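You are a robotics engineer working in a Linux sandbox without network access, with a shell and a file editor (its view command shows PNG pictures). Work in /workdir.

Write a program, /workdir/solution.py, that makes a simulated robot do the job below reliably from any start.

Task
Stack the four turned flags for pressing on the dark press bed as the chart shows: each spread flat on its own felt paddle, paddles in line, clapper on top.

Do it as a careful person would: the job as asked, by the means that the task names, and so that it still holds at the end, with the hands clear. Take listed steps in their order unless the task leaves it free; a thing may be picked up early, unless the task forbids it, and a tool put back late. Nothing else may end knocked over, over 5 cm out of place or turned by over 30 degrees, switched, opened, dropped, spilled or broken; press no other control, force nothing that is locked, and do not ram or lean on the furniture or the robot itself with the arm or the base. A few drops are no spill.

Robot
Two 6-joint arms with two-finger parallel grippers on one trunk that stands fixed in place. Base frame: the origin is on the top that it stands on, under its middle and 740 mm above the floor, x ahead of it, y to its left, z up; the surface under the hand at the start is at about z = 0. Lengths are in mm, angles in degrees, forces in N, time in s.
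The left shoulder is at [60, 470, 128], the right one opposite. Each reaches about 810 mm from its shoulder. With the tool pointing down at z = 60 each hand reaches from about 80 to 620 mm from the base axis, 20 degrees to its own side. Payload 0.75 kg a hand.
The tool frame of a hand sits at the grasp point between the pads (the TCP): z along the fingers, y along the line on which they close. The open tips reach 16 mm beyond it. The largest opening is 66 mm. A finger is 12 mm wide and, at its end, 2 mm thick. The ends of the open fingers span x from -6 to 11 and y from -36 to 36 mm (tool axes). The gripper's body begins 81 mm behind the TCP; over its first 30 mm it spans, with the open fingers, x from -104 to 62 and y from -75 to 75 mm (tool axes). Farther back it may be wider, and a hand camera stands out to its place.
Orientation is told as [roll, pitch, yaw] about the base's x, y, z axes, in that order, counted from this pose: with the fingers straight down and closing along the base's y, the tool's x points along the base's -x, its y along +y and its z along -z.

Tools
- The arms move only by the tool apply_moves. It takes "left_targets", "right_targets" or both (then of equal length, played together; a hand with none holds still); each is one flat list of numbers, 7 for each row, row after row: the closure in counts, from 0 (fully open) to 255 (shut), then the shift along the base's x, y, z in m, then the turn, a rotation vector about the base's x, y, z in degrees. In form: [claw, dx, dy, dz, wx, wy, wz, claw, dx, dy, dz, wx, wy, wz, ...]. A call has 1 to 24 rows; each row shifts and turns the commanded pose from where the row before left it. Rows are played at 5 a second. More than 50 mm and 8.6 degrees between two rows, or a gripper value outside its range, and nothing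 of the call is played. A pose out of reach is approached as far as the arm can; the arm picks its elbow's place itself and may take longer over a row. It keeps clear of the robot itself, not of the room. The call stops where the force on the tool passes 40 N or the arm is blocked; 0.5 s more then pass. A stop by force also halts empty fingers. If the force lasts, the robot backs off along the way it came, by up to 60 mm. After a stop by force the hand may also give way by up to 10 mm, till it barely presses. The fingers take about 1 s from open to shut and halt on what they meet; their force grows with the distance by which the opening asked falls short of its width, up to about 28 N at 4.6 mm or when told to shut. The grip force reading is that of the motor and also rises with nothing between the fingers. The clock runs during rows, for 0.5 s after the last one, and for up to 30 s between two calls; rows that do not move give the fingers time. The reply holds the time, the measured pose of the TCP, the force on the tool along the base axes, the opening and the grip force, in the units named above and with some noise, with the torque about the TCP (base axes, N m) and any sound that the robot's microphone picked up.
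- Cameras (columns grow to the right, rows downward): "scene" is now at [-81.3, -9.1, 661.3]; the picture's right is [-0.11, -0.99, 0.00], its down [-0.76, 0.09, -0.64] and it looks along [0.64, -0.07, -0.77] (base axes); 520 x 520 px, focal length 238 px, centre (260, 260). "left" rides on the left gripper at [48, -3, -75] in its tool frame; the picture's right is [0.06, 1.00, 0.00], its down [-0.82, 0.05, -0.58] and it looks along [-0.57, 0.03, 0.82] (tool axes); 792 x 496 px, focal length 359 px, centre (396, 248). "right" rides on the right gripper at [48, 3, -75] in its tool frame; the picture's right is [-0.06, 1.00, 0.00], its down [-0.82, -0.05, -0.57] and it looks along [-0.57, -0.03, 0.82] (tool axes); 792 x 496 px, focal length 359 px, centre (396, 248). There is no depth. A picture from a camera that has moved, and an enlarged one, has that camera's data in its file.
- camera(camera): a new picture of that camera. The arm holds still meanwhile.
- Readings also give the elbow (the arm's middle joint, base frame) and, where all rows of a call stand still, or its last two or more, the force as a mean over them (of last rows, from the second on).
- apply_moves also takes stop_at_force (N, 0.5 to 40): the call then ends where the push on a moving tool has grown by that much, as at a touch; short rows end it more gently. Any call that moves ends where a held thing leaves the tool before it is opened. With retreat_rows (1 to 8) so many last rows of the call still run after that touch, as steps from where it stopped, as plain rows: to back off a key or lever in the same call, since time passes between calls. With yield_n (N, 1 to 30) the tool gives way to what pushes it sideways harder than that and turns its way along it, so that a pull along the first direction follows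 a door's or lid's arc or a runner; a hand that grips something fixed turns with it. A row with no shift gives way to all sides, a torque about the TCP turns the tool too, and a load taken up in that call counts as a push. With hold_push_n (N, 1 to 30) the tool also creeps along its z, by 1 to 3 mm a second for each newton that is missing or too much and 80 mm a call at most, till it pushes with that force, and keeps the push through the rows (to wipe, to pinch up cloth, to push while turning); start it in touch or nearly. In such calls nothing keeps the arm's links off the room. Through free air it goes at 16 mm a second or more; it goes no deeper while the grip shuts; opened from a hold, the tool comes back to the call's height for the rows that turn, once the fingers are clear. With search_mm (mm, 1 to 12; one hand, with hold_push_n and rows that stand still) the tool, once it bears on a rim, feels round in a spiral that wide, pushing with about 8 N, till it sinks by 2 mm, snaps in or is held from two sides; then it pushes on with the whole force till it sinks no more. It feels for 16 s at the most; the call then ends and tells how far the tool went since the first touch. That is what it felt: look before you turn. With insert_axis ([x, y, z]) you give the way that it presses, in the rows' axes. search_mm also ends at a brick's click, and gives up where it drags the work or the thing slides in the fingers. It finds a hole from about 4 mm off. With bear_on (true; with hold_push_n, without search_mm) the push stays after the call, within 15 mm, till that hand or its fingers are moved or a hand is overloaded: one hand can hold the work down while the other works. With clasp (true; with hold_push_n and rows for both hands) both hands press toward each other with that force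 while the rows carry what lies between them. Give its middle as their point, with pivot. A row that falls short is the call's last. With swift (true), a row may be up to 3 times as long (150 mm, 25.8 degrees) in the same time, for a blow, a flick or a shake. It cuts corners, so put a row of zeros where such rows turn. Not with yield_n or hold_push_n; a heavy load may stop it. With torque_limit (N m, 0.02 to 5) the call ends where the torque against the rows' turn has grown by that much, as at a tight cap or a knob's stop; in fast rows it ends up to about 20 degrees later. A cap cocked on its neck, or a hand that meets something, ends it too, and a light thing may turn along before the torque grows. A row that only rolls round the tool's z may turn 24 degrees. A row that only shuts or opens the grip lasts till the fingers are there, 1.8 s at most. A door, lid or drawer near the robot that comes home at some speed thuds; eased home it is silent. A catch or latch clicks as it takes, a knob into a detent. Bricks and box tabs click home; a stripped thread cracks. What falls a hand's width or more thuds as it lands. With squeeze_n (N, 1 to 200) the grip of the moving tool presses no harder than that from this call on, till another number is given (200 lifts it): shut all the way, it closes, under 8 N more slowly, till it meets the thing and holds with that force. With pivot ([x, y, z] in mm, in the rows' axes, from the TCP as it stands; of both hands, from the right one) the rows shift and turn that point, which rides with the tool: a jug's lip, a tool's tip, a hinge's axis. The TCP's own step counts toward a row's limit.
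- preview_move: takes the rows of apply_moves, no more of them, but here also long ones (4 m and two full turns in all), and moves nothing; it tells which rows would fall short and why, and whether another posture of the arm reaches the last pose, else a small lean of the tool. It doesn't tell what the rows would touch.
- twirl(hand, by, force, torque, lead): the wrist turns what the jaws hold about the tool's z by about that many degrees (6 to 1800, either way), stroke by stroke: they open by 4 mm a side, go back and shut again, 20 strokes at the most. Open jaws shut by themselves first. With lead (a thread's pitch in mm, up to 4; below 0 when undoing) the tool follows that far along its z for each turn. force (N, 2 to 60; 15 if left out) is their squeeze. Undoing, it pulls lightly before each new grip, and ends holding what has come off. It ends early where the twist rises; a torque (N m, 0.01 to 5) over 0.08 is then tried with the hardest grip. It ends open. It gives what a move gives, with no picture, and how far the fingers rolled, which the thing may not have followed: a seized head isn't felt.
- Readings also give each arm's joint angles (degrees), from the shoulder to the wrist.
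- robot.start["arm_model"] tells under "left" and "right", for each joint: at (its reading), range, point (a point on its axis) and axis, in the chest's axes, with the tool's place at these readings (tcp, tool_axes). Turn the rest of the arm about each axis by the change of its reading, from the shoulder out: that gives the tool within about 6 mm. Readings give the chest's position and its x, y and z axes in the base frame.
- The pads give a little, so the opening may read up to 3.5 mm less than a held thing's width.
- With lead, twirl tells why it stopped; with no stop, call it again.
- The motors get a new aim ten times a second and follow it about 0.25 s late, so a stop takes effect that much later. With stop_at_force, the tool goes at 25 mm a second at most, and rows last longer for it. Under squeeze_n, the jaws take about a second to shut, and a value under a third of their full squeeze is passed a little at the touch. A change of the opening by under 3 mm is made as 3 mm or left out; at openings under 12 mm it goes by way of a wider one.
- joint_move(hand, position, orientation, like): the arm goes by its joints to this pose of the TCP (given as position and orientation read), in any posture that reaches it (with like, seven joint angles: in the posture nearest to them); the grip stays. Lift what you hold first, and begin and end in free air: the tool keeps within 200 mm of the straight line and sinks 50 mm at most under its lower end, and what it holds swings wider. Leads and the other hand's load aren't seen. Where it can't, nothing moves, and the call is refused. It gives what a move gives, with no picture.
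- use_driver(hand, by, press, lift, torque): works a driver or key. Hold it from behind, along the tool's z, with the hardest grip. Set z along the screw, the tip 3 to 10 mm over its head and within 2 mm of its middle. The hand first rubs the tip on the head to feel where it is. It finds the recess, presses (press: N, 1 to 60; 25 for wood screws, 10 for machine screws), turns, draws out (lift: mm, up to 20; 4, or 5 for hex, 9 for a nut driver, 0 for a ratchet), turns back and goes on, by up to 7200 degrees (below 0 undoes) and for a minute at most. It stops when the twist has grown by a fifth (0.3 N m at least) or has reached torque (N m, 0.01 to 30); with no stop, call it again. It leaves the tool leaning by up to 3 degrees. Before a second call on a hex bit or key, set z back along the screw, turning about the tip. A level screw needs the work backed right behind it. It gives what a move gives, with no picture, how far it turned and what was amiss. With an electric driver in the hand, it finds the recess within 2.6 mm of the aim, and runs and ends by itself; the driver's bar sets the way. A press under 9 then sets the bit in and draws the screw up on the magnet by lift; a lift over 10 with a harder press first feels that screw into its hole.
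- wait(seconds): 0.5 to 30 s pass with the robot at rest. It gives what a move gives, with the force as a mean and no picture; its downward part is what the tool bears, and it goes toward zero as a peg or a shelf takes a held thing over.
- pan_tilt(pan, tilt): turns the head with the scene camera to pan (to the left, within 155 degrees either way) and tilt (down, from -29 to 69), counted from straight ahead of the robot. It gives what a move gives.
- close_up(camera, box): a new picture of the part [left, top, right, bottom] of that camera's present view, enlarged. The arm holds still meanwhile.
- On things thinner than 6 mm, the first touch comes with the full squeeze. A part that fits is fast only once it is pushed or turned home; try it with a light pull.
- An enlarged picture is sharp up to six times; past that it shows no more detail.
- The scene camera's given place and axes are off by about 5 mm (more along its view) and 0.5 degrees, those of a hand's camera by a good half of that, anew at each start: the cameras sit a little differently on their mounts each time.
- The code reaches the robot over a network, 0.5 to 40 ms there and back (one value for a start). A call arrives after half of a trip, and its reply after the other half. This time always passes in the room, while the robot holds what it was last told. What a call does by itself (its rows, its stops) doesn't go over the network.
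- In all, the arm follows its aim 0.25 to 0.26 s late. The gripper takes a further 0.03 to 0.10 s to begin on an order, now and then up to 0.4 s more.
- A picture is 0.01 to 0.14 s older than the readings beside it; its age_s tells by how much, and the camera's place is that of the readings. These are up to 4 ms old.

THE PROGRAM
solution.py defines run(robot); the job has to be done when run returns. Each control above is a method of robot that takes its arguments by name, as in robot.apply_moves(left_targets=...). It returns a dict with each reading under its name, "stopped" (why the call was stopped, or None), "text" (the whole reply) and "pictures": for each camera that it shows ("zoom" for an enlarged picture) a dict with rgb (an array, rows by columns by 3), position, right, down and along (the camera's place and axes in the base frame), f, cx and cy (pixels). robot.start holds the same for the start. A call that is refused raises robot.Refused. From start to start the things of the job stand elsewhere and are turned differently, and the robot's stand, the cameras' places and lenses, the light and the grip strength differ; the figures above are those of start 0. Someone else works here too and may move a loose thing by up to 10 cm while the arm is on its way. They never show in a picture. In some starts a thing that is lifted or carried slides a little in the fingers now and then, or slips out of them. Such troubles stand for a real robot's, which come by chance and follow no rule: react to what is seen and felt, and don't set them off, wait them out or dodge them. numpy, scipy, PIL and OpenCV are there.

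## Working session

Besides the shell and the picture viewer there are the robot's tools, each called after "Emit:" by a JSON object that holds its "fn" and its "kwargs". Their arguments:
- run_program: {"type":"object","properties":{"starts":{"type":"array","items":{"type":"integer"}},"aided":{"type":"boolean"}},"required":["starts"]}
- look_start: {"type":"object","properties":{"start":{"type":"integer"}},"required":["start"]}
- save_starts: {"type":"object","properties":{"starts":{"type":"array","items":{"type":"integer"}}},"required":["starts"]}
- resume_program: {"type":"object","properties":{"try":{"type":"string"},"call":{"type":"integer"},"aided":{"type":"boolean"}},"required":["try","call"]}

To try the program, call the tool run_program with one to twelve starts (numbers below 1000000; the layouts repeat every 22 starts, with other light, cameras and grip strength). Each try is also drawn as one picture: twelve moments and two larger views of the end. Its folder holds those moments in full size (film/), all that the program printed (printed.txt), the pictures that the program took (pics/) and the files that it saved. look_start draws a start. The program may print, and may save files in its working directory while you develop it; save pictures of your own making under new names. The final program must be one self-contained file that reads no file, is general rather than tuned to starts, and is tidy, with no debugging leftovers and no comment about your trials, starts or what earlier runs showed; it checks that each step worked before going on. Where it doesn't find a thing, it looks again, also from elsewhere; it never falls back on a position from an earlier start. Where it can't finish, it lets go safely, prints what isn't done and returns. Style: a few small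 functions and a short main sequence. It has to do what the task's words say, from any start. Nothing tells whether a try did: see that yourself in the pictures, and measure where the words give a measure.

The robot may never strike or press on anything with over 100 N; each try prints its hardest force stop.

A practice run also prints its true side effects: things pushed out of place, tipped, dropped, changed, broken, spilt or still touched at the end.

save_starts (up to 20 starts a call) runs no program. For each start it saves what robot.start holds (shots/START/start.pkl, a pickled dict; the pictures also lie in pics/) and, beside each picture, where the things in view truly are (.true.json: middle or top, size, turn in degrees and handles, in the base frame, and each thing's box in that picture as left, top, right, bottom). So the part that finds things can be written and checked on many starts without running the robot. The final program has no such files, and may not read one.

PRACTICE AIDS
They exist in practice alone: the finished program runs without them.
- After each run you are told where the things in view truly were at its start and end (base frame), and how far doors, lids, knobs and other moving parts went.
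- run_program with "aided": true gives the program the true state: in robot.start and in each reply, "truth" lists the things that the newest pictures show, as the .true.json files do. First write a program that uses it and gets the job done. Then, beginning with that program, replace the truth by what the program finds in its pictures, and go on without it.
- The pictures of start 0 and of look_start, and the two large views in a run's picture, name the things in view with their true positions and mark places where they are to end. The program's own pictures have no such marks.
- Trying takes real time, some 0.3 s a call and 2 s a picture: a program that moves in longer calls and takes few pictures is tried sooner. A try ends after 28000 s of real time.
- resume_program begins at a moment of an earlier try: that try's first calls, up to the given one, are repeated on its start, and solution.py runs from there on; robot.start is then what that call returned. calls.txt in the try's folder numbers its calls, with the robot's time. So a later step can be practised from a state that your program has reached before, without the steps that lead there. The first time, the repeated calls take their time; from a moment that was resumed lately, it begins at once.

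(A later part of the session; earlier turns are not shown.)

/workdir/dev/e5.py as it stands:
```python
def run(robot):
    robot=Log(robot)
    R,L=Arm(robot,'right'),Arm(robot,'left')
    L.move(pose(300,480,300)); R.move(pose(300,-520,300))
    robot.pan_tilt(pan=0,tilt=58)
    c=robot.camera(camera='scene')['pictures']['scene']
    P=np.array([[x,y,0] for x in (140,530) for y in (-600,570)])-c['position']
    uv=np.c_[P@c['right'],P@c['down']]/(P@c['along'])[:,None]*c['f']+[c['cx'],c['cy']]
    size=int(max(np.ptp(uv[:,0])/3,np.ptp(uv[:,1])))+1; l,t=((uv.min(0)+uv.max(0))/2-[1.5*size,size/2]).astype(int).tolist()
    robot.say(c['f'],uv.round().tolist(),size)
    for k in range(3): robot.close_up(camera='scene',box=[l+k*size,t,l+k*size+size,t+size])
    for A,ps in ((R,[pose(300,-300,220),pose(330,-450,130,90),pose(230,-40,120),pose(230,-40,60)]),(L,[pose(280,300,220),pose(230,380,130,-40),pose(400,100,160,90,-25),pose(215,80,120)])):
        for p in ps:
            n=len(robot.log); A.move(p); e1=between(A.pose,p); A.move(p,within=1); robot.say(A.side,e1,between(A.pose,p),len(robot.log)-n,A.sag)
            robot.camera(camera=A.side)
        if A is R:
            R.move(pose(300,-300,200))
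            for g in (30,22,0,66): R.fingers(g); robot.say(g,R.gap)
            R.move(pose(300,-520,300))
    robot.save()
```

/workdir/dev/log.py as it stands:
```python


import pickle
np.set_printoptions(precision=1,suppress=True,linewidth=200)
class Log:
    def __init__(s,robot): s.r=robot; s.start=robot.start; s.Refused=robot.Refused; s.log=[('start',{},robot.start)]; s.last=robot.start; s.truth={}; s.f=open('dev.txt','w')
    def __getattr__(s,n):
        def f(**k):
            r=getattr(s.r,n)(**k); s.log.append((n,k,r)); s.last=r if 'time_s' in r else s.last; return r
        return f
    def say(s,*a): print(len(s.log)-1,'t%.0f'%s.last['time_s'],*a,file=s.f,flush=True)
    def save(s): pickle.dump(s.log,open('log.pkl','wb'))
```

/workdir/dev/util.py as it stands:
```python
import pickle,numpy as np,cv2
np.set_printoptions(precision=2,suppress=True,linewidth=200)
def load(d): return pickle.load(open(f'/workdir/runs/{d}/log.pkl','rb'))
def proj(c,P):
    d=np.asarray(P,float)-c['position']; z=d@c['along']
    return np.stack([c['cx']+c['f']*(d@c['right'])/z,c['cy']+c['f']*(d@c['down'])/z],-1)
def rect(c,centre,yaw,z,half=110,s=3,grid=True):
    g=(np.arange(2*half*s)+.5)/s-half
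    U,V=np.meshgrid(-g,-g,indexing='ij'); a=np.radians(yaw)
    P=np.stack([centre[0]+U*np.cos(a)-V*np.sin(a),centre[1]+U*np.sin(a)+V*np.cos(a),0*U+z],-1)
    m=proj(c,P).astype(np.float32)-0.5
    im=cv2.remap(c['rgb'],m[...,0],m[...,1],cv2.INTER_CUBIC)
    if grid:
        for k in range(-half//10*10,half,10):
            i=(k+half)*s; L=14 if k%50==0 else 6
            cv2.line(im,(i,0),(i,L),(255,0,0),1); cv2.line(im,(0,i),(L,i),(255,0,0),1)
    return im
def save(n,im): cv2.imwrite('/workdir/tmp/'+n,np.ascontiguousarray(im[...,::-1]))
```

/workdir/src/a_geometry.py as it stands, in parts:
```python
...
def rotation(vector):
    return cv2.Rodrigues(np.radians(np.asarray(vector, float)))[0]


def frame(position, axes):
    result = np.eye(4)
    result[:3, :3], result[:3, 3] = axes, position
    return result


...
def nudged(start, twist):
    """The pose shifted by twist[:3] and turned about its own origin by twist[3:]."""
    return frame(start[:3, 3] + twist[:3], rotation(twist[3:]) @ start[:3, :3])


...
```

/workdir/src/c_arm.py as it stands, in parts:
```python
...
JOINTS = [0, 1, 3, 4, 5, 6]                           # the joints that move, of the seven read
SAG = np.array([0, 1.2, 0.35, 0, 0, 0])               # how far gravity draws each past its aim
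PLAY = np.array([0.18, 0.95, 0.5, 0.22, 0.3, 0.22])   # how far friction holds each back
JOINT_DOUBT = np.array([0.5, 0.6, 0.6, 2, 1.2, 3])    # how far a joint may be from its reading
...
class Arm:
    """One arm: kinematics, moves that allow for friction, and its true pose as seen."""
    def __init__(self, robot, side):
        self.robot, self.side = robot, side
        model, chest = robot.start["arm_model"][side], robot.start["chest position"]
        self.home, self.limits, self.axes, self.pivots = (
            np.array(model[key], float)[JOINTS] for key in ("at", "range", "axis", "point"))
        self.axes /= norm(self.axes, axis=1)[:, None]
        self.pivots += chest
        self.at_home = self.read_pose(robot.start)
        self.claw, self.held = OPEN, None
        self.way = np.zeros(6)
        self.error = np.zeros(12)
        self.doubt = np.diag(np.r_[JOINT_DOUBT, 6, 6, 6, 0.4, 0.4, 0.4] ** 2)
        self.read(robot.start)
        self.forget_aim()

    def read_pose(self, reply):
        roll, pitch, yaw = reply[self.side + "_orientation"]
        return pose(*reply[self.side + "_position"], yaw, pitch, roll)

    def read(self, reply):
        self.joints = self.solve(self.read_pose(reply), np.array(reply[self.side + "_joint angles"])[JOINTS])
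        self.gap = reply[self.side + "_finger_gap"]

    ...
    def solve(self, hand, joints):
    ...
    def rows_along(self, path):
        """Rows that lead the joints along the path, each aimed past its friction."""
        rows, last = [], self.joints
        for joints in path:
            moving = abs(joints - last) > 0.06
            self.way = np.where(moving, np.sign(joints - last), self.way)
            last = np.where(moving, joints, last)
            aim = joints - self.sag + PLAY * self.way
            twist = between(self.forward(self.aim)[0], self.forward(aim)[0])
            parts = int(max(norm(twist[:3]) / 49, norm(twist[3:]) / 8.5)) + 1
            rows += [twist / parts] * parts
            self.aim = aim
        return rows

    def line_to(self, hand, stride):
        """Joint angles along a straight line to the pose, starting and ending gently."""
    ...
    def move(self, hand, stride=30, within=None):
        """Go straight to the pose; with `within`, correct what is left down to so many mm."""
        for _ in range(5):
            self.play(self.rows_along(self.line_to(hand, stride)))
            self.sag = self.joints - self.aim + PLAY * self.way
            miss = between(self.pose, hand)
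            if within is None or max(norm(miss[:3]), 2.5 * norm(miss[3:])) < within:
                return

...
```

View /workdir/tmp/a.png

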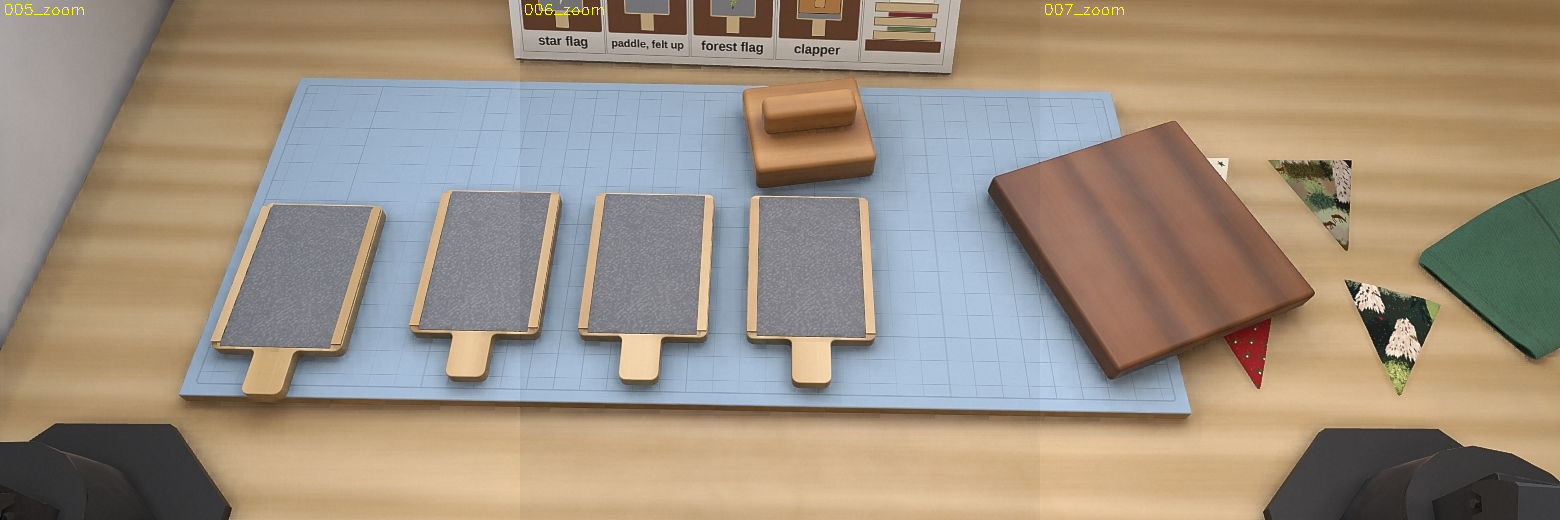

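```bash
cd /workdir; sed -i 's/pose(400,100,160,90,-25)/pose(400,100,160,90,25)/' dev/e5.py; cat >> dev/log.py <<'E'
_play=Arm.play
def play(s,tw,**k):
    q=s.joints.copy()
    try: _play(s,tw,**k)
    finally: s.robot.log[-1][2]['dev']=dict(side=s.side,q0=q,q=s.joints.copy(),aim=s.aim.copy(),way=s.way.copy(),sag=s.sag.copy(),n=len(tw),pose=s.pose,error=s.error.copy())
Arm.play=play
E
cat src/a_geometry.py src/c_arm.py dev/log.py dev/e5.py > solution.py
```

```text
(no output)
```

Emit:
{"fn": "run_program", "kwargs": {"starts": [0], "aided": true}}

```text
start 0: the program ran to its end; ended at 64 s after 63 calls; force stops 0; side effects: none; picture: runs/012_start0/film.png
truly, at the start (base frame, mm): felt paddle middle [277.0, -47.0, 19.0], turned -91.0 degrees; felt paddle middle [278.0, 83.0, 19.0], turned -91.0 degrees; felt paddle middle [280.0, 213.0, 19.0], turned -91.0 degrees; felt paddle middle [266.0, 360.0, 19.0], turned -91.0 degrees; turned deer flag middle [394.0, -505.0, 1.0], its own corners [[420.0, -543.0, 1.0], [420.0, -467.0, 1.0], [320.0, -505.0, 1.0], [320.0, -505.0, 1.0]], 100% lying open; turned holly flag middle [267.0, -396.0, 1.0], its own corners [[291.0, -435.0, 1.0], [295.0, -360.0, 1.0], [194.0, -393.0, 0.0], [194.0, -393.0, 0.0]], 100% lying open; turned star flag middle [395.0, -394.0, 1.0], its own corners [[422.0, -432.0, 1.0], [421.0, -356.0, 1.0], [322.0, -394.0, 0.0], [322.0, -394.0, 0.0]], 100% lying open; turned forest flag middle [259.0, -521.0, 1.0], its own corners [[272.0, -564.0, 1.0], [296.0, -493.0, 1.0], [189.0, -499.0, 0.0], [189.0, -499.0, 0.0]], 100% lying open; wooden clapper middle [429.0, -49.0, 40.0], turned -172.0 degrees; dark press bed middle [319.0, -324.0, 22.0], turned 22.0 degrees
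truly, at the end (base frame, mm): felt paddle middle [277.0, -47.0, 19.0], turned -91.0 degrees; felt paddle middle [278.0, 83.0, 19.0], turned -91.0 degrees; felt paddle middle [280.0, 213.0, 19.0], turned -91.0 degrees; felt paddle middle [266.0, 360.0, 19.0], turned -91.0 degrees; turned deer flag middle [394.0, -505.0, 1.0], its own corners [[420.0, -543.0, 1.0], [420.0, -467.0, 1.0], [320.0, -505.0, 1.0], [320.0, -505.0, 1.0]], 100% lying open; turned holly flag middle [267.0, -396.0, 1.0], its own corners [[291.0, -435.0, 1.0], [295.0, -360.0, 1.0], [194.0, -393.0, 0.0], [194.0, -393.0, 0.0]], 100% lying open; turned star flag middle [395.0, -394.0, 1.0], its own corners [[422.0, -432.0, 1.0], [421.0, -356.0, 1.0], [322.0, -394.0, 0.0], [322.0, -394.0, 0.0]], 100% lying open; turned forest flag middle [259.0, -521.0, 1.0], its own corners [[272.0, -564.0, 1.0], [296.0, -493.0, 1.0], [189.0, -499.0, 0.0], [189.0, -499.0, 0.0]], 100% lying open; wooden clapper middle [429.0, -49.0, 40.0], turned -172.0 degrees; dark press bed middle [319.0, -324.0, 22.0], turned 22.0 degrees; blue project board middle [338.0, 47.0, 6.0], turned -91.0 degrees; pressing chart middle [624.0, 16.0, 133.0], turned -92.0 degrees; green t-shirt middle [207.0, -820.0, 2.0], its own corners (two of the hem, then the upper outer ends) [[-25.0, -653.0, 2.0], [-25.0, -986.0, 2.0], [321.0, -1072.0, 3.0], [321.0, -567.0, 3.0]], the middle of its top edge [409.0, -820.0, 2.0], 100% lying open
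```

```bash
cd /workdir; cat > tmp/j1.py <<'E'
import sys; sys.path.insert(0,'/workdir/dev')
from util import *
np.set_printoptions(formatter={'float':lambda x:'%5.2f'%x})
L=load(sys.argv[1]); a,b=int(sys.argv[2]),int(sys.argv[3])
for i,(n,k,r) in enumerate(L):
    if 'dev' in r and a<=i<b:
        d=r['dev']; goal=d['aim']+d['sag']-np.array([0.18, 0.95, 0.5, 0.22, 0.3, 0.22])*d['way']
        print(i,d['side'][0],'%2d'%d['n'],'want',np.clip(goal-d['q0'],-9,9),'err',d['q']-goal,'lag',d['q']-d['aim'])
E
python3 tmp/j1.py 012_start0 8 32
```

```text
8 r  8 want [ 9.00  8.47  7.54  0.13 -9.00  9.00] err [-0.66  0.96 -1.01  0.59  0.37 -0.39] lag [-0.64  0.46  0.67  0.29  0.48 -0.52]
9 r  1 want [ 0.66 -0.96  1.01 -0.59 -0.37  0.39] err [-0.10 -0.27  0.23 -0.03 -0.18 -0.30] lag [-0.74  2.08 -0.10  0.70  0.30 -0.82]
11 r 17 want [-9.00 -0.66  9.00 -0.08 -9.00 -9.00] err [ 0.94  0.50  0.24 -1.42 -0.92  1.24] lag [ 0.56  0.68  0.14 -0.72 -0.62  0.87]
12 r  1 want [-0.94 -0.50 -0.24  1.42  0.92 -1.24] err [ 0.21 -0.43 -0.42  0.08  0.54  0.29] lag [ 0.78  2.15  0.72 -1.08 -0.68  1.16]
13 r  1 want [-0.21  0.43  0.42 -0.08 -0.54 -0.29] err [-0.11  0.26  0.22  0.01 -0.38 -0.32] lag [ 0.66  0.51 -0.06 -0.63 -0.46  0.84]
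14 r  1 want [ 0.11 -0.26 -0.22 -0.01  0.38  0.32] err [ 0.31 -0.39 -0.13 -0.13  0.23  0.65] lag [ 0.61  2.03  0.80 -0.76 -0.82  1.05]
15 r  1 want [-0.31  0.39  0.13  0.13 -0.23 -0.65] err [-0.01  0.57  0.06  0.23 -0.45 -0.39] lag [ 0.96  0.70 -0.14 -0.98 -0.67  1.10]
16 r  1 want [ 0.01 -0.57 -0.06 -0.23  0.45  0.39] err [-0.37 -0.36  0.31 -0.11  0.06 -0.13] lag [ 0.60  2.24  0.17 -0.64 -1.21  0.53]
18 r 17 want [ 9.00  9.00 -9.00  0.24  8.06  9.00] err [-0.72  0.37 -0.27  1.62  0.78 -1.35] lag [-0.49  0.71  0.90  0.53 -0.42 -0.82]
19 r  1 want [ 0.72 -0.37  0.27 -1.62 -0.78  1.35] err [-0.05  0.05  0.48 -0.10 -0.57  0.17] lag [-0.54  2.66  0.38  0.88 -0.40 -0.65]
20 r  1 want [ 0.05 -0.05 -0.48  0.10  0.57 -0.17] err [-0.02 -0.10 -0.52  0.23  0.60 -0.06] lag [-0.55  2.56  0.86  0.66 -0.39 -0.27]
21 r  1 want [ 0.02  0.10  0.52 -0.23 -0.60  0.06] err [ 0.11  0.04  0.13 -0.38 -0.32  0.19] lag [-0.45  0.70 -0.01  0.72 -0.11 -0.53]
22 r  1 want [-0.11 -0.04 -0.13  0.38  0.32 -0.19] err [-0.11  0.20 -0.02  0.30  0.15 -0.18] lag [-0.20  0.89  0.98  0.59 -0.56 -0.26]
23 r  1 want [ 0.11 -0.20  0.02 -0.30 -0.15  0.18] err [ 0.06 -0.03 -0.12 -0.14 -0.33  0.09] lag [-0.50  2.76  0.85  0.89 -0.29 -0.62]
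25 r  3 want [-0.06  3.51  6.51  0.14 -9.00 -0.10] err [-0.05 -0.10  0.05  0.06  0.19 -0.07] lag [-0.19  0.76 -0.10  0.51 -0.10 -0.25]
26 r  1 want [ 0.05  0.10 -0.05 -0.06 -0.19  0.07] err [-0.10  0.10 -0.07 -0.04  0.06 -0.19] lag [-0.29  0.86 -0.17  0.91 -0.04 -0.87]
27 r  1 want [ 0.10 -0.10  0.07  0.04 -0.06  0.19] err [ 0.33  0.10 -0.00 -0.28  0.02  0.44] lag [-0.32  2.86 -0.17  0.63 -0.02 -0.44]
28 r  1 want [-0.33 -0.10  0.00  0.28 -0.02 -0.44] err [-0.06 -0.01  0.21  0.20 -0.12 -0.24] lag [-0.02  2.85  0.04  0.39 -0.15 -0.24]
29 r  1 want [ 0.06  0.01 -0.21 -0.20  0.12  0.24] err [ 0.01 -0.02 -0.37 -0.04  0.47 -0.18] lag [-0.37  2.84  0.67  0.79 -0.27 -0.85]
30 r  1 want [-0.01  0.02  0.37  0.04 -0.47  0.18] err [ 0.03 -0.08 -0.04 -0.12 -0.15  0.28] lag [-0.34  2.76 -0.37  0.67  0.18 -0.57]
```

```bash
cd /workdir; cat > tmp/j2.py <<'E'
import sys; sys.path.insert(0,'/workdir/dev'); sys.path.insert(0,'/workdir')
from util import load
exec(open('src/a_geometry.py').read()); exec(open('src/c_arm.py').read())
from scipy.optimize import least_squares
np.set_printoptions(formatter={'float':lambda x:'%5.2f'%x},linewidth=200)
for run in sys.argv[1:]:
  L=load(run)
  class Rb: start=L[0][2]
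  for side in ('right','left'):
    A=Arm(Rb,side); T0=A.read_pose(Rb.start); q0=A.joints.copy()
    D=[]; S=np.zeros(3); R=np.eye(3); last=q0
    for n,k,r in L:
        if n=='apply_moves' and side+'_targets' in k:
            for row in np.reshape(k[side+'_targets'],(-1,7)): S=S+row[1:4]*1000; R=rotation(row[4:])@R
            A.read(r); D.append((S,R,A.joints.copy(),A.joints-last)); last=A.joints.copy()
    def lags(x):
        T=nudged(T0,x[:6]); return np.array([q-A.solve(frame(T[:3,3]+S,R@T[:3,:3]),q) for S,R,q,d in D])
    d=np.array([a[3] for a in D]); ok=abs(d)>.35
    def res(x):
        c=np.array([0,x[12],x[13],0,0,0]); return np.r_[((lags(x)-c+x[6:12]*np.sign(d))*ok).ravel(),x[:3]*.02]
    o=least_squares(res,np.zeros(14),diff_step=None,x_scale=1,method='lm',max_nfev=100) if 0 else None
    x=np.zeros(14)
    for it in range(2):
        r=res(x); J=np.array([(res(x+e)-r)/.2 for e in np.eye(14)*.2]).T; x=x-np.linalg.lstsq(J,r,rcond=None)[0]
    r=res(x)[:-3].reshape(-1,6)
    print(run,side,Rb.start[side+'_orientation'],'cmd-read',x[:6],'play',x[6:12],'sag',x[12:],'rms',np.sqrt((r**2).sum(0)/ok.sum(0)))
E
python3 tmp/j2.py 012_start0 007_start8 007_start9 007_start17
```

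```text
012_start0 right [-0.1, 0.5, 0.2] cmd-read [-0.91  0.54  3.92  0.08 -0.86 -0.08] play [ 0.09  0.55  0.31  0.16  0.20  0.06] sag [ 0.59  0.42] rms [ 0.16  0.52  0.26  0.11  0.22  0.19]
012_start0 left [0.1, 0.5, 0.1] cmd-read [-0.45 -0.23  5.62  0.01 -1.16 -0.06] play [ 0.14  0.67  0.31  0.10  0.18  0.15] sag [ 0.67  0.49] rms [ 0.12  0.37  0.32  0.17  0.20  0.24]
 ** On entry to DLASCL parameter number  4 had an illegal value
 ** On entry to DLASCL parameter number  4 had an illegal valueTraceback (most recent call last):
  File "/workdir/tmp/j2.py", line 24, in <module>
    r=res(x); J=np.array([(res(x+e)-r)/.2 for e in np.eye(14)*.2]).T; x=x-np.linalg.lstsq(J,r,rcond=None)[0]
  File "/workdir/tmp/j2.py", line 20, in res
    c=np.array([0,x[12],x[13],0,0,0]); return np.r_[((lags(x)-c+x[6:12]*np.sign(d))*ok).ravel(),x[:3]*.02]
                                                      ~~~~^^^
  File "/workdir/tmp/j2.py", line 17, in lags
    T=nudged(T0,x[:6]); return np.array([q-A.solve(frame(T[:3,3]+S,R@T[:3,:3]),q) for S,R,q,d in D])
                                           ~~~~~~~^^^^^^^^^^^^^^^^^^^^^^^^^^^^^^^
  File "<string>", line 56, in solve
    x, resids, rank, s = _umath_linalg.lstsq(a, b, rcond,
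                         ~~~~~~~~~~~~~~~~~~~^^^^^^^^^^^^^
                                             signature=signature)
                                             ^^^^^^^^^^^^^^^^^^^^
    raise LinAlgError("SVD did not converge in Linear Least Squares")
numpy.linalg.LinAlgError: SVD did not converge in Linear Least Squares
```

```bash
cd /workdir; python3 - <<'E'
p='src/c_arm.py'; s=open(p).read()
s=s.replace("SAG = np.array([0, 1.2, 0.35, 0, 0, 0]) ","SAG = np.array([0, 1.3, 0.40, 0, 0, 0]) ")
s=s.replace("PLAY = np.array([0.18, 0.95, 0.5, 0.22, 0.3, 0.22])","PLAY = np.array([0.12, 0.9, 0.42, 0.15, 0.18, 0.12])")
s=s.replace("self.way = np.zeros(6)","self.way = np.array([0, 1, 1, 0, 0, 0])")
s=s.replace("""        self.joints = self.solve(self.read_pose(reply), np.array(reply[self.side + "_joint angles"])[JOINTS])
""","""        joints = np.array(reply[self.side + "_joint angles"])[JOINTS]
        finer = self.solve(self.read_pose(reply), joints)
        self.joints = finer if abs(finer - joints).max() < 1 else joints
""")
s=s.replace("""            moving = abs(joints - last) > 0.06
            self.way = np.where(moving, np.sign(joints - last), self.way)
            last = np.where(moving, joints, last)
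            aim = joints - self.sag + PLAY * self.way
""","""            moving = abs(joints - last) > 0.12
            self.way = np.where(moving, np.sign(joints - last), self.way)
            last = np.where(moving, joints, last)
            aim = np.where(moving, joints - self.sag + PLAY * self.way, self.aim)
""")
s=s.replace("""        for _ in range(5):
            self.play(self.rows_along(self.line_to(hand, stride)))
            self.sag = self.joints - self.aim + PLAY * self.way
""","""        for _ in range(4):
            path = self.line_to(hand, stride)
            self.play(self.rows_along(path))
            self.sag += 0.6 * np.clip(self.joints - path[-1], -1, 1)
""")
open(p,'w').write(s)
E
sed -i 's/within=1)/within=1.5)/' dev/e5.py; cat src/a_geometry.py src/c_arm.py dev/log.py dev/e5.py > solution.py
```

```text
(no output)
```

Emit:
{"fn": "run_program", "kwargs": {"starts": [1,4,9,12,14,16,19], "aided": true}}

```text
start 1: the program ran to its end; ended at 57 s after 48 calls; force stops 0; side effects: none; picture: runs/013_start1/film.png
truly, at the start (base frame, mm): felt paddle middle [231.0, -19.0, 19.0], turned 116.0 degrees; felt paddle middle [291.0, 142.0, 19.0], turned -90.0 degrees; felt paddle middle [291.0, 272.0, 19.0], turned -90.0 degrees; felt paddle middle [265.0, 456.0, 19.0], turned -76.0 degrees; turned deer flag middle [394.0, -455.0, 1.0], its own corners [[420.0, -493.0, 1.0], [420.0, -417.0, 1.0], [320.0, -455.0, 1.0], [320.0, -455.0, 1.0]], 100% lying open; turned holly flag middle [267.0, -346.0, 1.0], its own corners [[291.0, -385.0, 1.0], [294.0, -310.0, 1.0], [193.0, -343.0, 0.0], [193.0, -343.0, 0.0]], 100% lying open; turned forest flag middle [259.0, -471.0, 1.0], its own corners [[272.0, -514.0, 1.0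], [296.0, -443.0, 1.0], [189.0, -449.0, 0.0], [189.0, -449.0, 0.0]], 100% lying open; wooden clapper middle [456.0, 77.0, 40.0], turned 0.0 degrees; dark press bed middle [344.0, -260.0, 23.0], turned 159.0 degrees; blue project board middle [351.0, 107.0, 6.0], turned -90.0 degrees; pressing chart middle [625.0, 100.0, 133.0], turned -90.0 degrees
truly, at the end (base frame, mm): felt paddle middle [231.0, -19.0, 19.0], turned 116.0 degrees; felt paddle middle [291.0, 142.0, 19.0], turned -90.0 degrees; felt paddle middle [291.0, 272.0, 19.0], turned -90.0 degrees; felt paddle middle [265.0, 456.0, 19.0], turned -76.0 degrees; turned deer flag middle [394.0, -455.0, 1.0], its own corners [[420.0, -493.0, 1.0], [420.0, -417.0, 1.0], [320.0, -455.0, 1.0], [320.0, -455.0, 1.0]], 100% lying open; turned holly flag middle [267.0, -346.0, 1.0], its own corners [[291.0, -385.0, 1.0], [294.0, -310.0, 1.0], [193.0, -343.0, 0.0], [193.0, -343.0, 0.0]], 100% lying open; turned star flag middle [395.0, -344.0, 1.0], its own corners [[422.0, -382.0, 1.0], [421.0, -306.0, 1.0], [322.0, -344.0, 0.0], [322.0, -344.0, 0.0]], 100% lying open; turned forest flag middle [259.0, -471.0, 1.0], its own corners [[272.0, -514.0, 1.0], [296.0, -443.0, 1.0], [189.0, -449.0, 0.0], [189.0, -449.0, 0.0]], 100% lying open; wooden clapper middle [456.0, 77.0, 40.0], turned 0.0 degrees; dark press bed middle [344.0, -260.0, 23.0], turned 159.0 degrees; blue project board middle [351.0, 107.0, 6.0], turned -90.0 degrees; green t-shirt middle [207.0, -770.0, 2.0], its own corners (two of the hem, then the upper outer ends) [[-25.0, -603.0, 2.0], [-25.0, -936.0, 2.0], [321.0, -1022.0, 3.0], [321.0, -517.0, 3.0]], the middle of its top edge [409.0, -770.0, 2.0], 100% lying open; pressing chart middle [625.0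, 100.0, 133.0], turned -90.0 degrees

start 4: the program ran to its end; ended at 52 s after 46 calls; force stops 0; side effects: none; picture: runs/013_start4/film.png
truly, at the start (base frame, mm): felt paddle middle [221.0, -75.0, 19.0], turned 87.0 degrees; felt paddle middle [291.0, 72.0, 19.0], turned -90.0 degrees; felt paddle middle [291.0, 202.0, 19.0], turned -90.0 degrees; felt paddle middle [291.0, 427.0, 17.0], turned -69.0 degrees; turned deer flag middle [394.0, -505.0, 1.0], its own corners [[420.0, -543.0, 1.0], [420.0, -467.0, 1.0], [320.0, -505.0, 1.0], [320.0, -505.0, 1.0]], 100% lying open; turned holly flag middle [267.0, -396.0, 1.0], its own corners [[291.0, -435.0, 1.0], [294.0, -360.0, 1.0], [193.0, -393.0, 0.0], [193.0, -393.0, 0.0]], 100% lying open; turned star flag middle [395.0, -394.0, 1.0], its own corners [[422.0, -432.0, 1.0], [420.0, -356.0, 1.0], [322.0, -394.0, 0.0], [322.0, -394.0, 0.0]], 100% lying open; turned forest flag middle [259.0, -521.0, 1.0], its own corners [[272.0, -565.0, 1.0], [295.0, -493.0, 1.0], [189.0, -500.0, 0.0], [189.0, -500.0, 0.0]], 100% lying open; wooden clapper middle [398.0, -98.0, 40.0], turned 16.0 degrees; dark press bed middle [393.0, -294.0, 24.0], turned 107.0 degrees
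truly, at the end (base frame, mm): felt paddle middle [221.0, -75.0, 19.0], turned 87.0 degrees; felt paddle middle [291.0, 72.0, 19.0], turned -90.0 degrees; felt paddle middle [291.0, 202.0, 19.0], turned -90.0 degrees; felt paddle middle [291.0, 427.0, 17.0], turned -69.0 degrees; turned deer flag middle [394.0, -505.0, 1.0], its own corners [[420.0, -543.0, 1.0], [420.0, -467.0, 1.0], [320.0, -505.0, 1.0], [320.0, -505.0, 1.0]], 100% lying open; turned holly flag middle [267.0, -396.0, 1.0], its own corners [[291.0, -435.0, 1.0], [294.0, -360.0, 1.0], [193.0, -393.0, 0.0], [193.0, -393.0, 0.0]], 100% lying open; turned star flag middle [395.0, -394.0, 1.0], its own corners [[422.0, -432.0, 1.0], [420.0, -356.0, 1.0], [322.0, -394.0, 0.0], [322.0, -394.0, 0.0]], 100% lying open; turned forest flag middle [259.0, -521.0, 1.0], its own corners [[272.0, -565.0, 1.0], [295.0, -493.0, 1.0], [189.0, -500.0, 0.0], [189.0, -500.0, 0.0]], 100% lying open; wooden clapper middle [398.0, -98.0, 40.0], turned 16.0 degrees; dark press bed middle [393.0, -294.0, 24.0], turned 107.0 degrees; blue project board middle [351.0, 37.0, 6.0], turned -90.0 degrees; pressing chart middle [625.0, 50.0, 133.0], turned -90.0 degrees; green t-shirt middle [206.0, -820.0, 2.0], its own corners (two of the hem, then the upper outer ends) [[-25.0, -653.0, 2.0], [-25.0, -986.0, 2.0], [321.0, -1072.0, 3.0], [321.0, -568.0, 3.0]], the middle of its top edge [409.0, -820.0, 2.0], 100% lying open

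start 9: the program ran to its end; ended at 58 s after 54 calls; force stops 0; side effects: none; picture: runs/013_start9/film.png
truly, at the start (base frame, mm): felt paddle middle [288.0, -34.0, 19.0], turned -90.0 degrees; felt paddle middle [287.0, 96.0, 19.0], turned -90.0 degrees; felt paddle middle [286.0, 226.0, 19.0], turned -90.0 degrees; felt paddle middle [277.0, 405.0, 19.0], turned -150.0 degrees; turned deer flag middle [394.0, -505.0, 1.0], its own corners [[420.0, -543.0, 1.0], [420.0, -467.0, 1.0], [320.0, -505.0, 1.0], [320.0, -505.0, 1.0]], 100% lying open; turned holly flag middle [267.0, -396.0, 1.0], its own corners [[291.0, -435.0, 1.0], [294.0, -360.0, 1.0], [193.0, -393.0, 0.0], [193.0, -393.0, 0.0]], 100% lying open; turned star flag middle [395.0, -394.0, 1.0], its own corners [[422.0, -432.0, 1.0], [420.0, -356.0, 1.0], [322.0, -394.0, 0.0], [322.0, -394.0, 0.0]], 100% lying open; turned forest flag middle [259.0, -521.0, 1.0], its own corners [[272.0, -565.0, 1.0], [295.0, -493.0, 1.0], [189.0, -500.0, 0.0], [189.0, -500.0, 0.0]], 100% lying open; wooden clapper middle [452.0, 32.0, 40.0], turned 0.0 degrees; dark press bed middle [321.0, -222.0, 24.0], turned 11.0 degrees
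truly, at the end (base frame, mm): felt paddle middle [288.0, -34.0, 19.0], turned -90.0 degrees; felt paddle middle [287.0, 96.0, 19.0], turned -90.0 degrees; felt paddle middle [286.0, 226.0, 19.0], turned -90.0 degrees; felt paddle middle [277.0, 405.0, 19.0], turned -150.0 degrees; turned deer flag middle [394.0, -505.0, 1.0], its own corners [[420.0, -543.0, 1.0], [420.0, -467.0, 1.0], [320.0, -505.0, 1.0], [320.0, -505.0, 1.0]], 100% lying open; turned holly flag middle [267.0, -396.0, 1.0], its own corners [[291.0, -435.0, 1.0], [294.0, -360.0, 1.0], [193.0, -393.0, 0.0], [193.0, -393.0, 0.0]], 100% lying open; turned star flag middle [395.0, -394.0, 1.0], its own corners [[422.0, -432.0, 1.0], [420.0, -356.0, 1.0], [322.0, -394.0, 0.0], [322.0, -394.0, 0.0]], 100% lying open; turned forest flag middle [259.0, -521.0, 1.0], its own corners [[272.0, -565.0, 1.0], [295.0, -493.0, 1.0], [189.0, -500.0, 0.0], [189.0, -500.0, 0.0]], 100% lying open; wooden clapper middle [452.0, 32.0, 40.0], turned 0.0 degrees; dark press bed middle [321.0, -222.0, 24.0], turned 11.0 degrees; blue project board middle [347.0, 61.0, 6.0], turned -90.0 degrees; pressing chart middle [625.0, 50.0, 133.0], turned -90.0 degrees; green t-shirt middle [206.0, -820.0, 2.0], its own corners (two of the hem, then the upper outer ends) [[-25.0, -653.0, 2.0], [-25.0, -986.0, 2.0], [321.0, -1072.0, 3.0], [321.0, -568.0, 3.0]], the middle of its top edge [409.0, -820.0, 2.0], 100% lying open

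start 12: the program ran to its end; ended at 53 s after 46 calls; force stops 0; side effects: none; picture: runs/013_start12/film.png
truly, at the start (base frame, mm): felt paddle middle [278.0, -59.0, 19.0], turned -89.0 degrees; felt paddle middle [275.0, 71.0, 19.0], turned -89.0 degrees; felt paddle middle [273.0, 201.0, 19.0], turned -89.0 degrees; felt paddle middle [245.0, 357.0, 19.0], turned -55.0 degrees; turned deer flag middle [394.0, -505.0, 1.0], its own corners [[420.0, -543.0, 1.0], [420.0, -467.0, 1.0], [320.0, -505.0, 1.0], [320.0, -505.0, 1.0]], 100% lying open; turned holly flag middle [267.0, -396.0, 1.0], its own corners [[291.0, -435.0, 1.0], [294.0, -360.0, 1.0], [194.0, -393.0, 0.0], [194.0, -393.0, 0.0]], 100% lying open; turned star flag middle [395.0, -394.0, 1.0], its own corners [[422.0, -432.0, 1.0], [421.0, -356.0, 1.0], [322.0, -394.0, 0.0], [322.0, -394.0, 0.0]], 100% lying open; turned forest flag middle [259.0, -521.0, 1.0], its own corners [[272.0, -564.0, 1.0], [296.0, -493.0, 1.0], [189.0, -499.0, 0.0], [189.0, -499.0, 0.0]], 100% lying open; wooden clapper middle [433.0, 92.0, 40.0], turned 85.0 degrees; dark press bed middle [312.0, -238.0, 24.0], turned -89.0 degrees; blue project board middle [336.0, 38.0, 6.0], turned -89.0 degrees
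truly, at the end (base frame, mm): felt paddle middle [278.0, -59.0, 19.0], turned -89.0 degrees; felt paddle middle [275.0, 71.0, 19.0], turned -89.0 degrees; felt paddle middle [273.0, 201.0, 19.0], turned -89.0 degrees; felt paddle middle [245.0, 357.0, 19.0], turned -55.0 degrees; turned deer flag middle [394.0, -505.0, 1.0], its own corners [[420.0, -543.0, 1.0], [420.0, -467.0, 1.0], [320.0, -505.0, 1.0], [320.0, -505.0, 1.0]], 100% lying open; turned holly flag middle [267.0, -396.0, 1.0], its own corners [[291.0, -435.0, 1.0], [294.0, -360.0, 1.0], [194.0, -393.0, 0.0], [194.0, -393.0, 0.0]], 100% lying open; turned star flag middle [395.0, -394.0, 1.0], its own corners [[422.0, -432.0, 1.0], [421.0, -356.0, 1.0], [322.0, -394.0, 0.0], [322.0, -394.0, 0.0]], 100% lying open; turned forest flag middle [259.0, -521.0, 1.0], its own corners [[272.0, -564.0, 1.0], [296.0, -493.0, 1.0], [189.0, -499.0, 0.0], [189.0, -499.0, 0.0]], 100% lying open; wooden clapper middle [433.0, 92.0, 40.0], turned 85.0 degrees; dark press bed middle [312.0, -238.0, 24.0], turned -89.0 degrees; blue project board middle [336.0, 38.0, 6.0], turned -89.0 degrees; pressing chart middle [627.0, 69.0, 133.0], turned -90.0 degrees; green t-shirt middle [207.0, -820.0, 2.0], its own corners (two of the hem, then the upper outer ends) [[-25.0, -653.0, 2.0], [-25.0, -986.0, 2.0], [321.0, -1072.0, 3.0], [321.0, -567.0, 3.0]], the middle of its top edge [409.0, -820.0, 2.0], 100% lying open

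start 14: the program ran to its end; ended at 57 s after 49 calls; force stops 0; side effects: none; picture: runs/013_start14/film.png
truly, at the start (base frame, mm): felt paddle middle [290.0, -45.0, 19.0], turned -90.0 degrees; felt paddle middle [169.0, 95.0, 16.0], turned -93.0 degrees; felt paddle middle [290.0, 215.0, 19.0], turned -90.0 degrees; felt paddle middle [276.0, 395.0, 19.0], turned -113.0 degrees; turned deer flag middle [394.0, -505.0, 1.0], its own corners [[420.0, -543.0, 1.0], [420.0, -467.0, 1.0], [320.0, -505.0, 1.0], [320.0, -505.0, 1.0]], 100% lying open; turned holly flag middle [267.0, -396.0, 1.0], its own corners [[291.0, -435.0, 1.0], [294.0, -360.0, 1.0], [194.0, -393.0, 0.0], [194.0, -393.0, 0.0]], 100% lying open; turned star flag middle [395.0, -394.0, 1.0], its own corners [[422.0, -432.0, 1.0], [421.0, -356.0, 1.0], [322.0, -394.0, 0.0], [322.0, -394.0, 0.0]], 100% lying open; turned forest flag middle [259.0, -521.0, 1.0], its own corners [[272.0, -564.0, 1.0], [296.0, -493.0, 1.0], [189.0, -499.0, 0.0], [189.0, -499.0, 0.0]], 100% lying open; wooden clapper middle [426.0, 77.0, 40.0], turned -104.0 degrees; dark press bed middle [312.0, -229.0, 24.0], turned 20.0 degrees; blue project board middle [350.0, 50.0, 6.0], turned -90.0 degrees; pressing chart middle [625.0, 50.0, 133.0], turned -90.0 degrees
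truly, at the end (base frame, mm): felt paddle middle [290.0, -45.0, 19.0], turned -90.0 degrees; felt paddle middle [169.0, 95.0, 16.0], turned -93.0 degrees; felt paddle middle [290.0, 215.0, 19.0], turned -90.0 degrees; felt paddle middle [276.0, 395.0, 19.0], turned -113.0 degrees; turned deer flag middle [394.0, -505.0, 1.0], its own corners [[420.0, -543.0, 1.0], [420.0, -467.0, 1.0], [320.0, -505.0, 1.0], [320.0, -505.0, 1.0]], 100% lying open; turned holly flag middle [267.0, -396.0, 1.0], its own corners [[291.0, -435.0, 1.0], [294.0, -360.0, 1.0], [194.0, -393.0, 0.0], [194.0, -393.0, 0.0]], 100% lying open; turned star flag middle [395.0, -394.0, 1.0], its own corners [[422.0, -432.0, 1.0], [421.0, -356.0, 1.0], [322.0, -394.0, 0.0], [322.0, -394.0, 0.0]], 100% lying open; turned forest flag middle [259.0, -521.0, 1.0], its own corners [[272.0, -564.0, 1.0], [296.0, -493.0, 1.0], [189.0, -499.0, 0.0], [189.0, -499.0, 0.0]], 100% lying open; wooden clapper middle [426.0, 77.0, 40.0], turned -104.0 degrees; dark press bed middle [312.0, -229.0, 24.0], turned 20.0 degrees; blue project board middle [350.0, 50.0, 6.0], turned -90.0 degrees; pressing chart middle [625.0, 50.0, 133.0], turned -90.0 degrees; green t-shirt middle [207.0, -820.0, 2.0], its own corners (two of the hem, then the upper outer ends) [[-25.0, -653.0, 2.0], [-25.0, -986.0, 2.0], [321.0, -1072.0, 3.0], [321.0, -567.0, 3.0]], the middle of its top edge [409.0, -820.0, 2.0], 100% lying open

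start 16: the program ran to its end; ended at 49 s after 43 calls; force stops 0; side effects: none; picture: runs/013_start16/film.png
truly, at the start (base frame, mm): felt paddle middle [283.0, -41.0, 19.0], turned -90.0 degrees; felt paddle middle [283.0, 89.0, 19.0], turned -90.0 degrees; felt paddle middle [282.0, 219.0, 19.0], turned -90.0 degrees; felt paddle middle [294.0, 429.0, 19.0], turned -5.0 degrees; turned deer flag middle [394.0, -505.0, 1.0], its own corners [[420.0, -543.0, 1.0], [420.0, -467.0, 1.0], [320.0, -505.0, 1.0], [320.0, -505.0, 1.0]], 100% lying open; turned holly flag middle [267.0, -396.0, 1.0], its own corners [[291.0, -435.0, 1.0], [294.0, -360.0, 1.0], [194.0, -393.0, 0.0], [194.0, -393.0, 0.0]], 100% lying open; turned star flag middle [395.0, -394.0, 1.0], its own corners [[422.0, -432.0, 1.0], [421.0, -356.0, 1.0], [322.0, -394.0, 0.0], [322.0, -394.0, 0.0]], 100% lying open; turned forest flag middle [259.0, -521.0, 1.0], its own corners [[272.0, -564.0, 1.0], [296.0, -493.0, 1.0], [189.0, -499.0, 0.0], [189.0, -499.0, 0.0]], 100% lying open; wooden clapper middle [446.0, -97.0, 40.0], turned 104.0 degrees; dark press bed middle [372.0, -296.0, 23.0], turned 104.0 degrees
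truly, at the end (base frame, mm): felt paddle middle [283.0, -41.0, 19.0], turned -90.0 degrees; felt paddle middle [283.0, 89.0, 19.0], turned -90.0 degrees; felt paddle middle [282.0, 219.0, 19.0], turned -90.0 degrees; felt paddle middle [294.0, 429.0, 19.0], turned -5.0 degrees; turned deer flag middle [394.0, -505.0, 1.0], its own corners [[420.0, -543.0, 1.0], [420.0, -467.0, 1.0], [320.0, -505.0, 1.0], [320.0, -505.0, 1.0]], 100% lying open; turned holly flag middle [267.0, -396.0, 1.0], its own corners [[291.0, -435.0, 1.0], [294.0, -360.0, 1.0], [194.0, -393.0, 0.0], [194.0, -393.0, 0.0]], 100% lying open; turned star flag middle [395.0, -394.0, 1.0], its own corners [[422.0, -432.0, 1.0], [421.0, -356.0, 1.0], [322.0, -394.0, 0.0], [322.0, -394.0, 0.0]], 100% lying open; turned forest flag middle [259.0, -521.0, 1.0], its own corners [[272.0, -564.0, 1.0], [296.0, -493.0, 1.0], [189.0, -499.0, 0.0], [189.0, -499.0, 0.0]], 100% lying open; wooden clapper middle [446.0, -97.0, 40.0], turned 104.0 degrees; dark press bed middle [372.0, -296.0, 23.0], turned 104.0 degrees; blue project board middle [343.0, 54.0, 6.0], turned -90.0 degrees; pressing chart middle [628.0, 92.0, 133.0], turned -91.0 degrees; green t-shirt middle [207.0, -820.0, 2.0], its own corners (two of the hem, then the upper outer ends) [[-25.0, -653.0, 2.0], [-25.0, -986.0, 2.0], [321.0, -1072.0, 3.0], [321.0, -567.0, 3.0]], the middle of its top edge [409.0, -820.0, 2.0], 100% lying open

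start 19: the program ran to its end; ended at 60 s after 53 calls; force stops 0; side effects: none; picture: runs/013_start19/film.png
truly, at the start (base frame, mm): felt paddle middle [279.0, 7.0, 19.0], turned -90.0 degrees; felt paddle middle [179.0, 137.0, 19.0], turned -94.0 degrees; felt paddle middle [279.0, 267.0, 19.0], turned -90.0 degrees; felt paddle middle [237.0, 490.0, 19.0], turned -159.0 degrees; turned deer flag middle [394.0, -455.0, 1.0], its own corners [[420.0, -493.0, 1.0], [420.0, -417.0, 1.0], [320.0, -455.0, 1.0], [320.0, -455.0, 1.0]], 100% lying open; turned holly flag middle [267.0, -346.0, 1.0], its own corners [[291.0, -385.0, 1.0], [294.0, -310.0, 1.0], [193.0, -343.0, 0.0], [193.0, -343.0, 0.0]], 100% lying open; turned star flag middle [395.0, -344.0, 1.0], its own corners [[422.0, -382.0, 1.0], [420.0, -306.0, 1.0], [322.0, -344.0, 0.0], [322.0, -344.0, 0.0]], 100% lying open; turned forest flag middle [259.0, -471.0, 1.0], its own corners [[272.0, -515.0, 1.0], [295.0, -443.0, 1.0], [189.0, -450.0, 0.0], [189.0, -450.0, 0.0]], 100% lying open; wooden clapper middle [444.0, 72.0, 40.0], turned 0.0 degrees; dark press bed middle [339.0, -229.0, 24.0], turned -150.0 degrees; blue project board middle [339.0, 102.0, 6.0], turned -90.0 degrees; pressing chart middle [619.0, 136.0, 133.0], turned -90.0 degrees
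truly, at the end (base frame, mm): felt paddle middle [279.0, 7.0, 19.0], turned -90.0 degrees; felt paddle middle [179.0, 137.0, 19.0], turned -94.0 degrees; felt paddle middle [279.0, 267.0, 19.0], turned -90.0 degrees; felt paddle middle [237.0, 490.0, 19.0], turned -159.0 degrees; turned deer flag middle [394.0, -455.0, 1.0], its own corners [[420.0, -493.0, 1.0], [420.0, -417.0, 1.0], [320.0, -455.0, 1.0], [320.0, -455.0, 1.0]], 100% lying open; turned holly flag middle [267.0, -346.0, 1.0], its own corners [[291.0, -385.0, 1.0], [294.0, -310.0, 1.0], [193.0, -343.0, 0.0], [193.0, -343.0, 0.0]], 100% lying open; turned star flag middle [395.0, -344.0, 1.0], its own corners [[422.0, -382.0, 1.0], [420.0, -306.0, 1.0], [322.0, -344.0, 0.0], [322.0, -344.0, 0.0]], 100% lying open; turned forest flag middle [259.0, -471.0, 1.0], its own corners [[272.0, -515.0, 1.0], [295.0, -443.0, 1.0], [189.0, -450.0, 0.0], [189.0, -450.0, 0.0]], 100% lying open; wooden clapper middle [444.0, 72.0, 40.0], turned 0.0 degrees; dark press bed middle [339.0, -229.0, 24.0], turned -150.0 degrees; blue project board middle [339.0, 102.0, 6.0], turned -90.0 degrees; green t-shirt middle [206.0, -770.0, 2.0], its own corners (two of the hem, then the upper outer ends) [[-25.0, -603.0, 2.0], [-25.0, -936.0, 2.0], [321.0, -1022.0, 3.0], [321.0, -518.0, 3.0]], the middle of its top edge [409.0, -770.0, 2.0], 100% lying open; pressing chart middle [619.0, 136.0, 133.0], turned -90.0 degrees
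```

```bash
cd /workdir; cat runs/013_start{1,9,16}/dev.txt | grep -E "right|left" | cut -c1-110; cat > tmp/fm.py <<'E'
import sys; sys.path.insert(0,'/workdir/dev')
from util import load
exec(open('src/a_geometry.py').read()); exec(open('src/c_arm.py').read())
np.set_printoptions(precision=1,suppress=True,linewidth=200)
L=load('007_start8')
class Rb: start=L[0][2]
A=Arm(Rb,'right'); c=Rb.start['pictures']['right']
M=inv(A.read_pose(Rb.start))@frame(c['position'],np.c_[c['right'],c['down'],c['along']]); print(M.round(3))
def hit(u,v,ax,val):
    d=M[:3,:3]@[(u-396)/359.4,(v-248)/359.4,1]; return M[:3,3]+d*(val-M[ax,3])/d[ax]
for u,v in [(272,187),(282,218),(520,175),(515,206)]: print((u,v),hit(u,v,2,-16))
print(hit(182,495,1,-35),hit(655,495,1,31)); 
for x in (-6,-11): print(hit(0,283,0,x),hit(792,245,0,x))
E
python3 tmp/fm.py
```

```text
10 t11 right [-0.6 -0.7 -3.4  0.   0.5 -0. ] [-0.1  0.5  1.4  0.2 -0.2 -0. ] 3 [-0.1  0.9 -0.1  0.2  0.1 -0.1]
14 t16 right [ 2.4 -0.9 -0.9 -0.4 -0.7 -0. ] [-0.3  0.9  0.2  0.1 -0.1 -0.1] 3 [-0.4  1.  -0.3  0.3  1.  -0.5]
18 t22 right [ 1.4 -0.3  1.  -0.6  0.9  0.1] [-0.2 -0.7  0.9 -0.4  0.2  0.2] 3 [ 0.   0.5  0.8 -0.1 -0.5  0.3]
21 t24 right [ 0.4  2.2  0.   0.3  0.  -0.1] [-0.6 -0.3  0.4 -0.   0.1 -0.1] 2 [ 0.   0.4  0.9 -0.3 -0.5  0.2]
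31 t37 left [ 1.4 -0.7 -5.1  0.4  1.   0.1] [ 0.1 -0.4  0.5 -0.   0.   0.1] 3 [-0.3 -0.2 -0.1  0.3  0.5 -0.4]
35 t41 left [ 0.5  0.  -5.7  0.7 -0.1  0.1] [ 0.5 -0.7  0.7 -0.3 -0.4  0.1] 3 [-0.9 -0.4 -0.6  0.8  1.6 -1.4]
42 t50 left [ 4.4  3.6 11.  -2.2  0.1 -0.9] [-0.7 -0.1 -0.5 -0.2  0.1 -0.5] 6 [ 0.4  0.6 -0.5 -1.7  1.   1.4]
47 t57 left [ 1.9 -1.  -0.5  1.2 -1.   0.3] [-0.7  0.3  0.2  0.1 -0.1  0.1] 4 [ 0.2 -0.2  0.8 -0.4 -0.3  0.1]
10 t8 right [-0.7 -0.2 -4.8 -0.4  0.7 -0. ] [-0.4 -0.2  1.1  0.2 -0.1 -0.1] 3 [ 0.1  0.5  0.2 -0.1  0.1  0. ]
15 t14 right [ 0.8 -0.4  0.1 -0.4 -0.4  0.2] [ 0.   0.1  0.9  0.1 -0.2  0.1] 4 [-0.3  0.6  0.2  0.4  0.5 -0.5]
21 t21 right [-0.8 -1.2  3.5  0.1  0.6  0. ] [ 0.6 -0.3 -0.7 -0.2 -0.1  0. ] 5 [ 0.1  1.2  0.4 -0.3 -0.1  0. ]
25 t24 right [ 0.6  0.5 -4.4 -0.2  0.1 -0. ] [ 0.1 -0.4  0.5  0.1  0.2  0. ] 3 [ 0.2  0.7  0.6 -0.5 -0.   0.2]
34 t36 left [ 0.9 -0.6  0.9 -0.4  0.2 -0.2] [ 0.   0.8 -0.2 -0.   0.1 -0.1] 2 [ 0.3  0.7  0.2 -0.3 -0.2  0.5]
40 t41 left [ 1.5 -1.8 -4.2  0.6  0.4 -0.2] [-1.   1.2 -1.9  0.3  0.7  0.2] 5 [-0.5 -0.3  0.1  0.   0.4 -0.7]
47 t51 left [-0.3  3.3 10.7 -1.6 -1.2 -0.4] [-1.1  0.6 -1.4 -0.1  0.  -0.1] 6 [ 0.2  1.9 -0.9 -1.   1.3  0.8]
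53 t58 left [ 2.  -1.7 -2.6  1.2 -0.1  0.1] [-0.9 -0.1  2.  -0.4  0.2  0.2] 5 [ 0.2  0.7  0.3 -0.7  0.2  0.3]
9 t7 right [-1.5  1.7 -2.1 -0.   0.3 -0.2] [ 0.1 -0.3  0.2 -0.2  0.1 -0.1] 2 [-0.1  1.  -0.   0.   0.2 -0.2]
12 t11 right [ 0.9 -0.6 -0.5 -0.1 -0.1  0.1] [ 0.9 -0.4 -0.3 -0.1 -0.1 -0. ] 2 [-0.1  0.8  0.   0.2  0.4 -0.2]
17 t18 right [-0.3  0.1  2.9  0.2  0.3  0.1] [-0.9  0.4  0.2  0.1  0.1  0.1] 4 [ 0.1  1.1  0.4 -0.2  0.2  0.1]
20 t19 right [-0.9  0.6 -1.5 -0.3  0.1 -0. ] [-0.8 -0.6 -0.   0.   0.   0. ] 2 [-0.   1.   0.4 -0.2  0.1 -0.1]
29 t32 left [ 0.3 -1.9 -0.2 -0.5  0.1 -0. ] [-0.2  0.1  0.8 -0.2  0.1 -0. ] 2 [ 0.1  0.7  0.  -0.4  0.1  0.2]
32 t34 left [ 0.3  1.2 -3.5  0.9  0.7 -0.1] [-0.1 -0.3  0.2  0.2 -0.1  0. ] 2 [-0.1  0.1  0.1 -0.   0.1 -0.1]
39 t44 left [ 0.4 -1.   8.7 -1.6 -1.2  0. ] [ 0.   0.2 -0.6 -0.1  0.   0. ] 6 [ 0.2  1.6 -0.6 -0.9  1.2  0.8]
42 t49 left [ 0.6 -0.1 -3.7  1.  -0.   0.4] [ 0.4 -1.2 -0.4  0.3  0.1 -0.2] 2 [ 0.2  0.8 -0.  -0.7  0.6  0.6]
[[  0.1   0.8   0.6 -47.1]
 [  1.   -0.1  -0.    1.8]
 [  0.    0.6  -0.8  75.5]
 [  0.    0.    0.    1. ]]
(272, 187) [ -5.7 -35.1 -16. ]
(282, 218) [  4.3 -34.8 -16. ]
(520, 175) [ -5.2  33.2 -16. ]
(515, 206) [  4.4  33.1 -16. ]
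[ 14. -35.  52.] [ 5.7 31.  56.5]
[ -6.  -77.9  22. ] [-6.  71.1 22.1]
[-11.  -68.2  28.5] [-11.   62.6  28.6]
```

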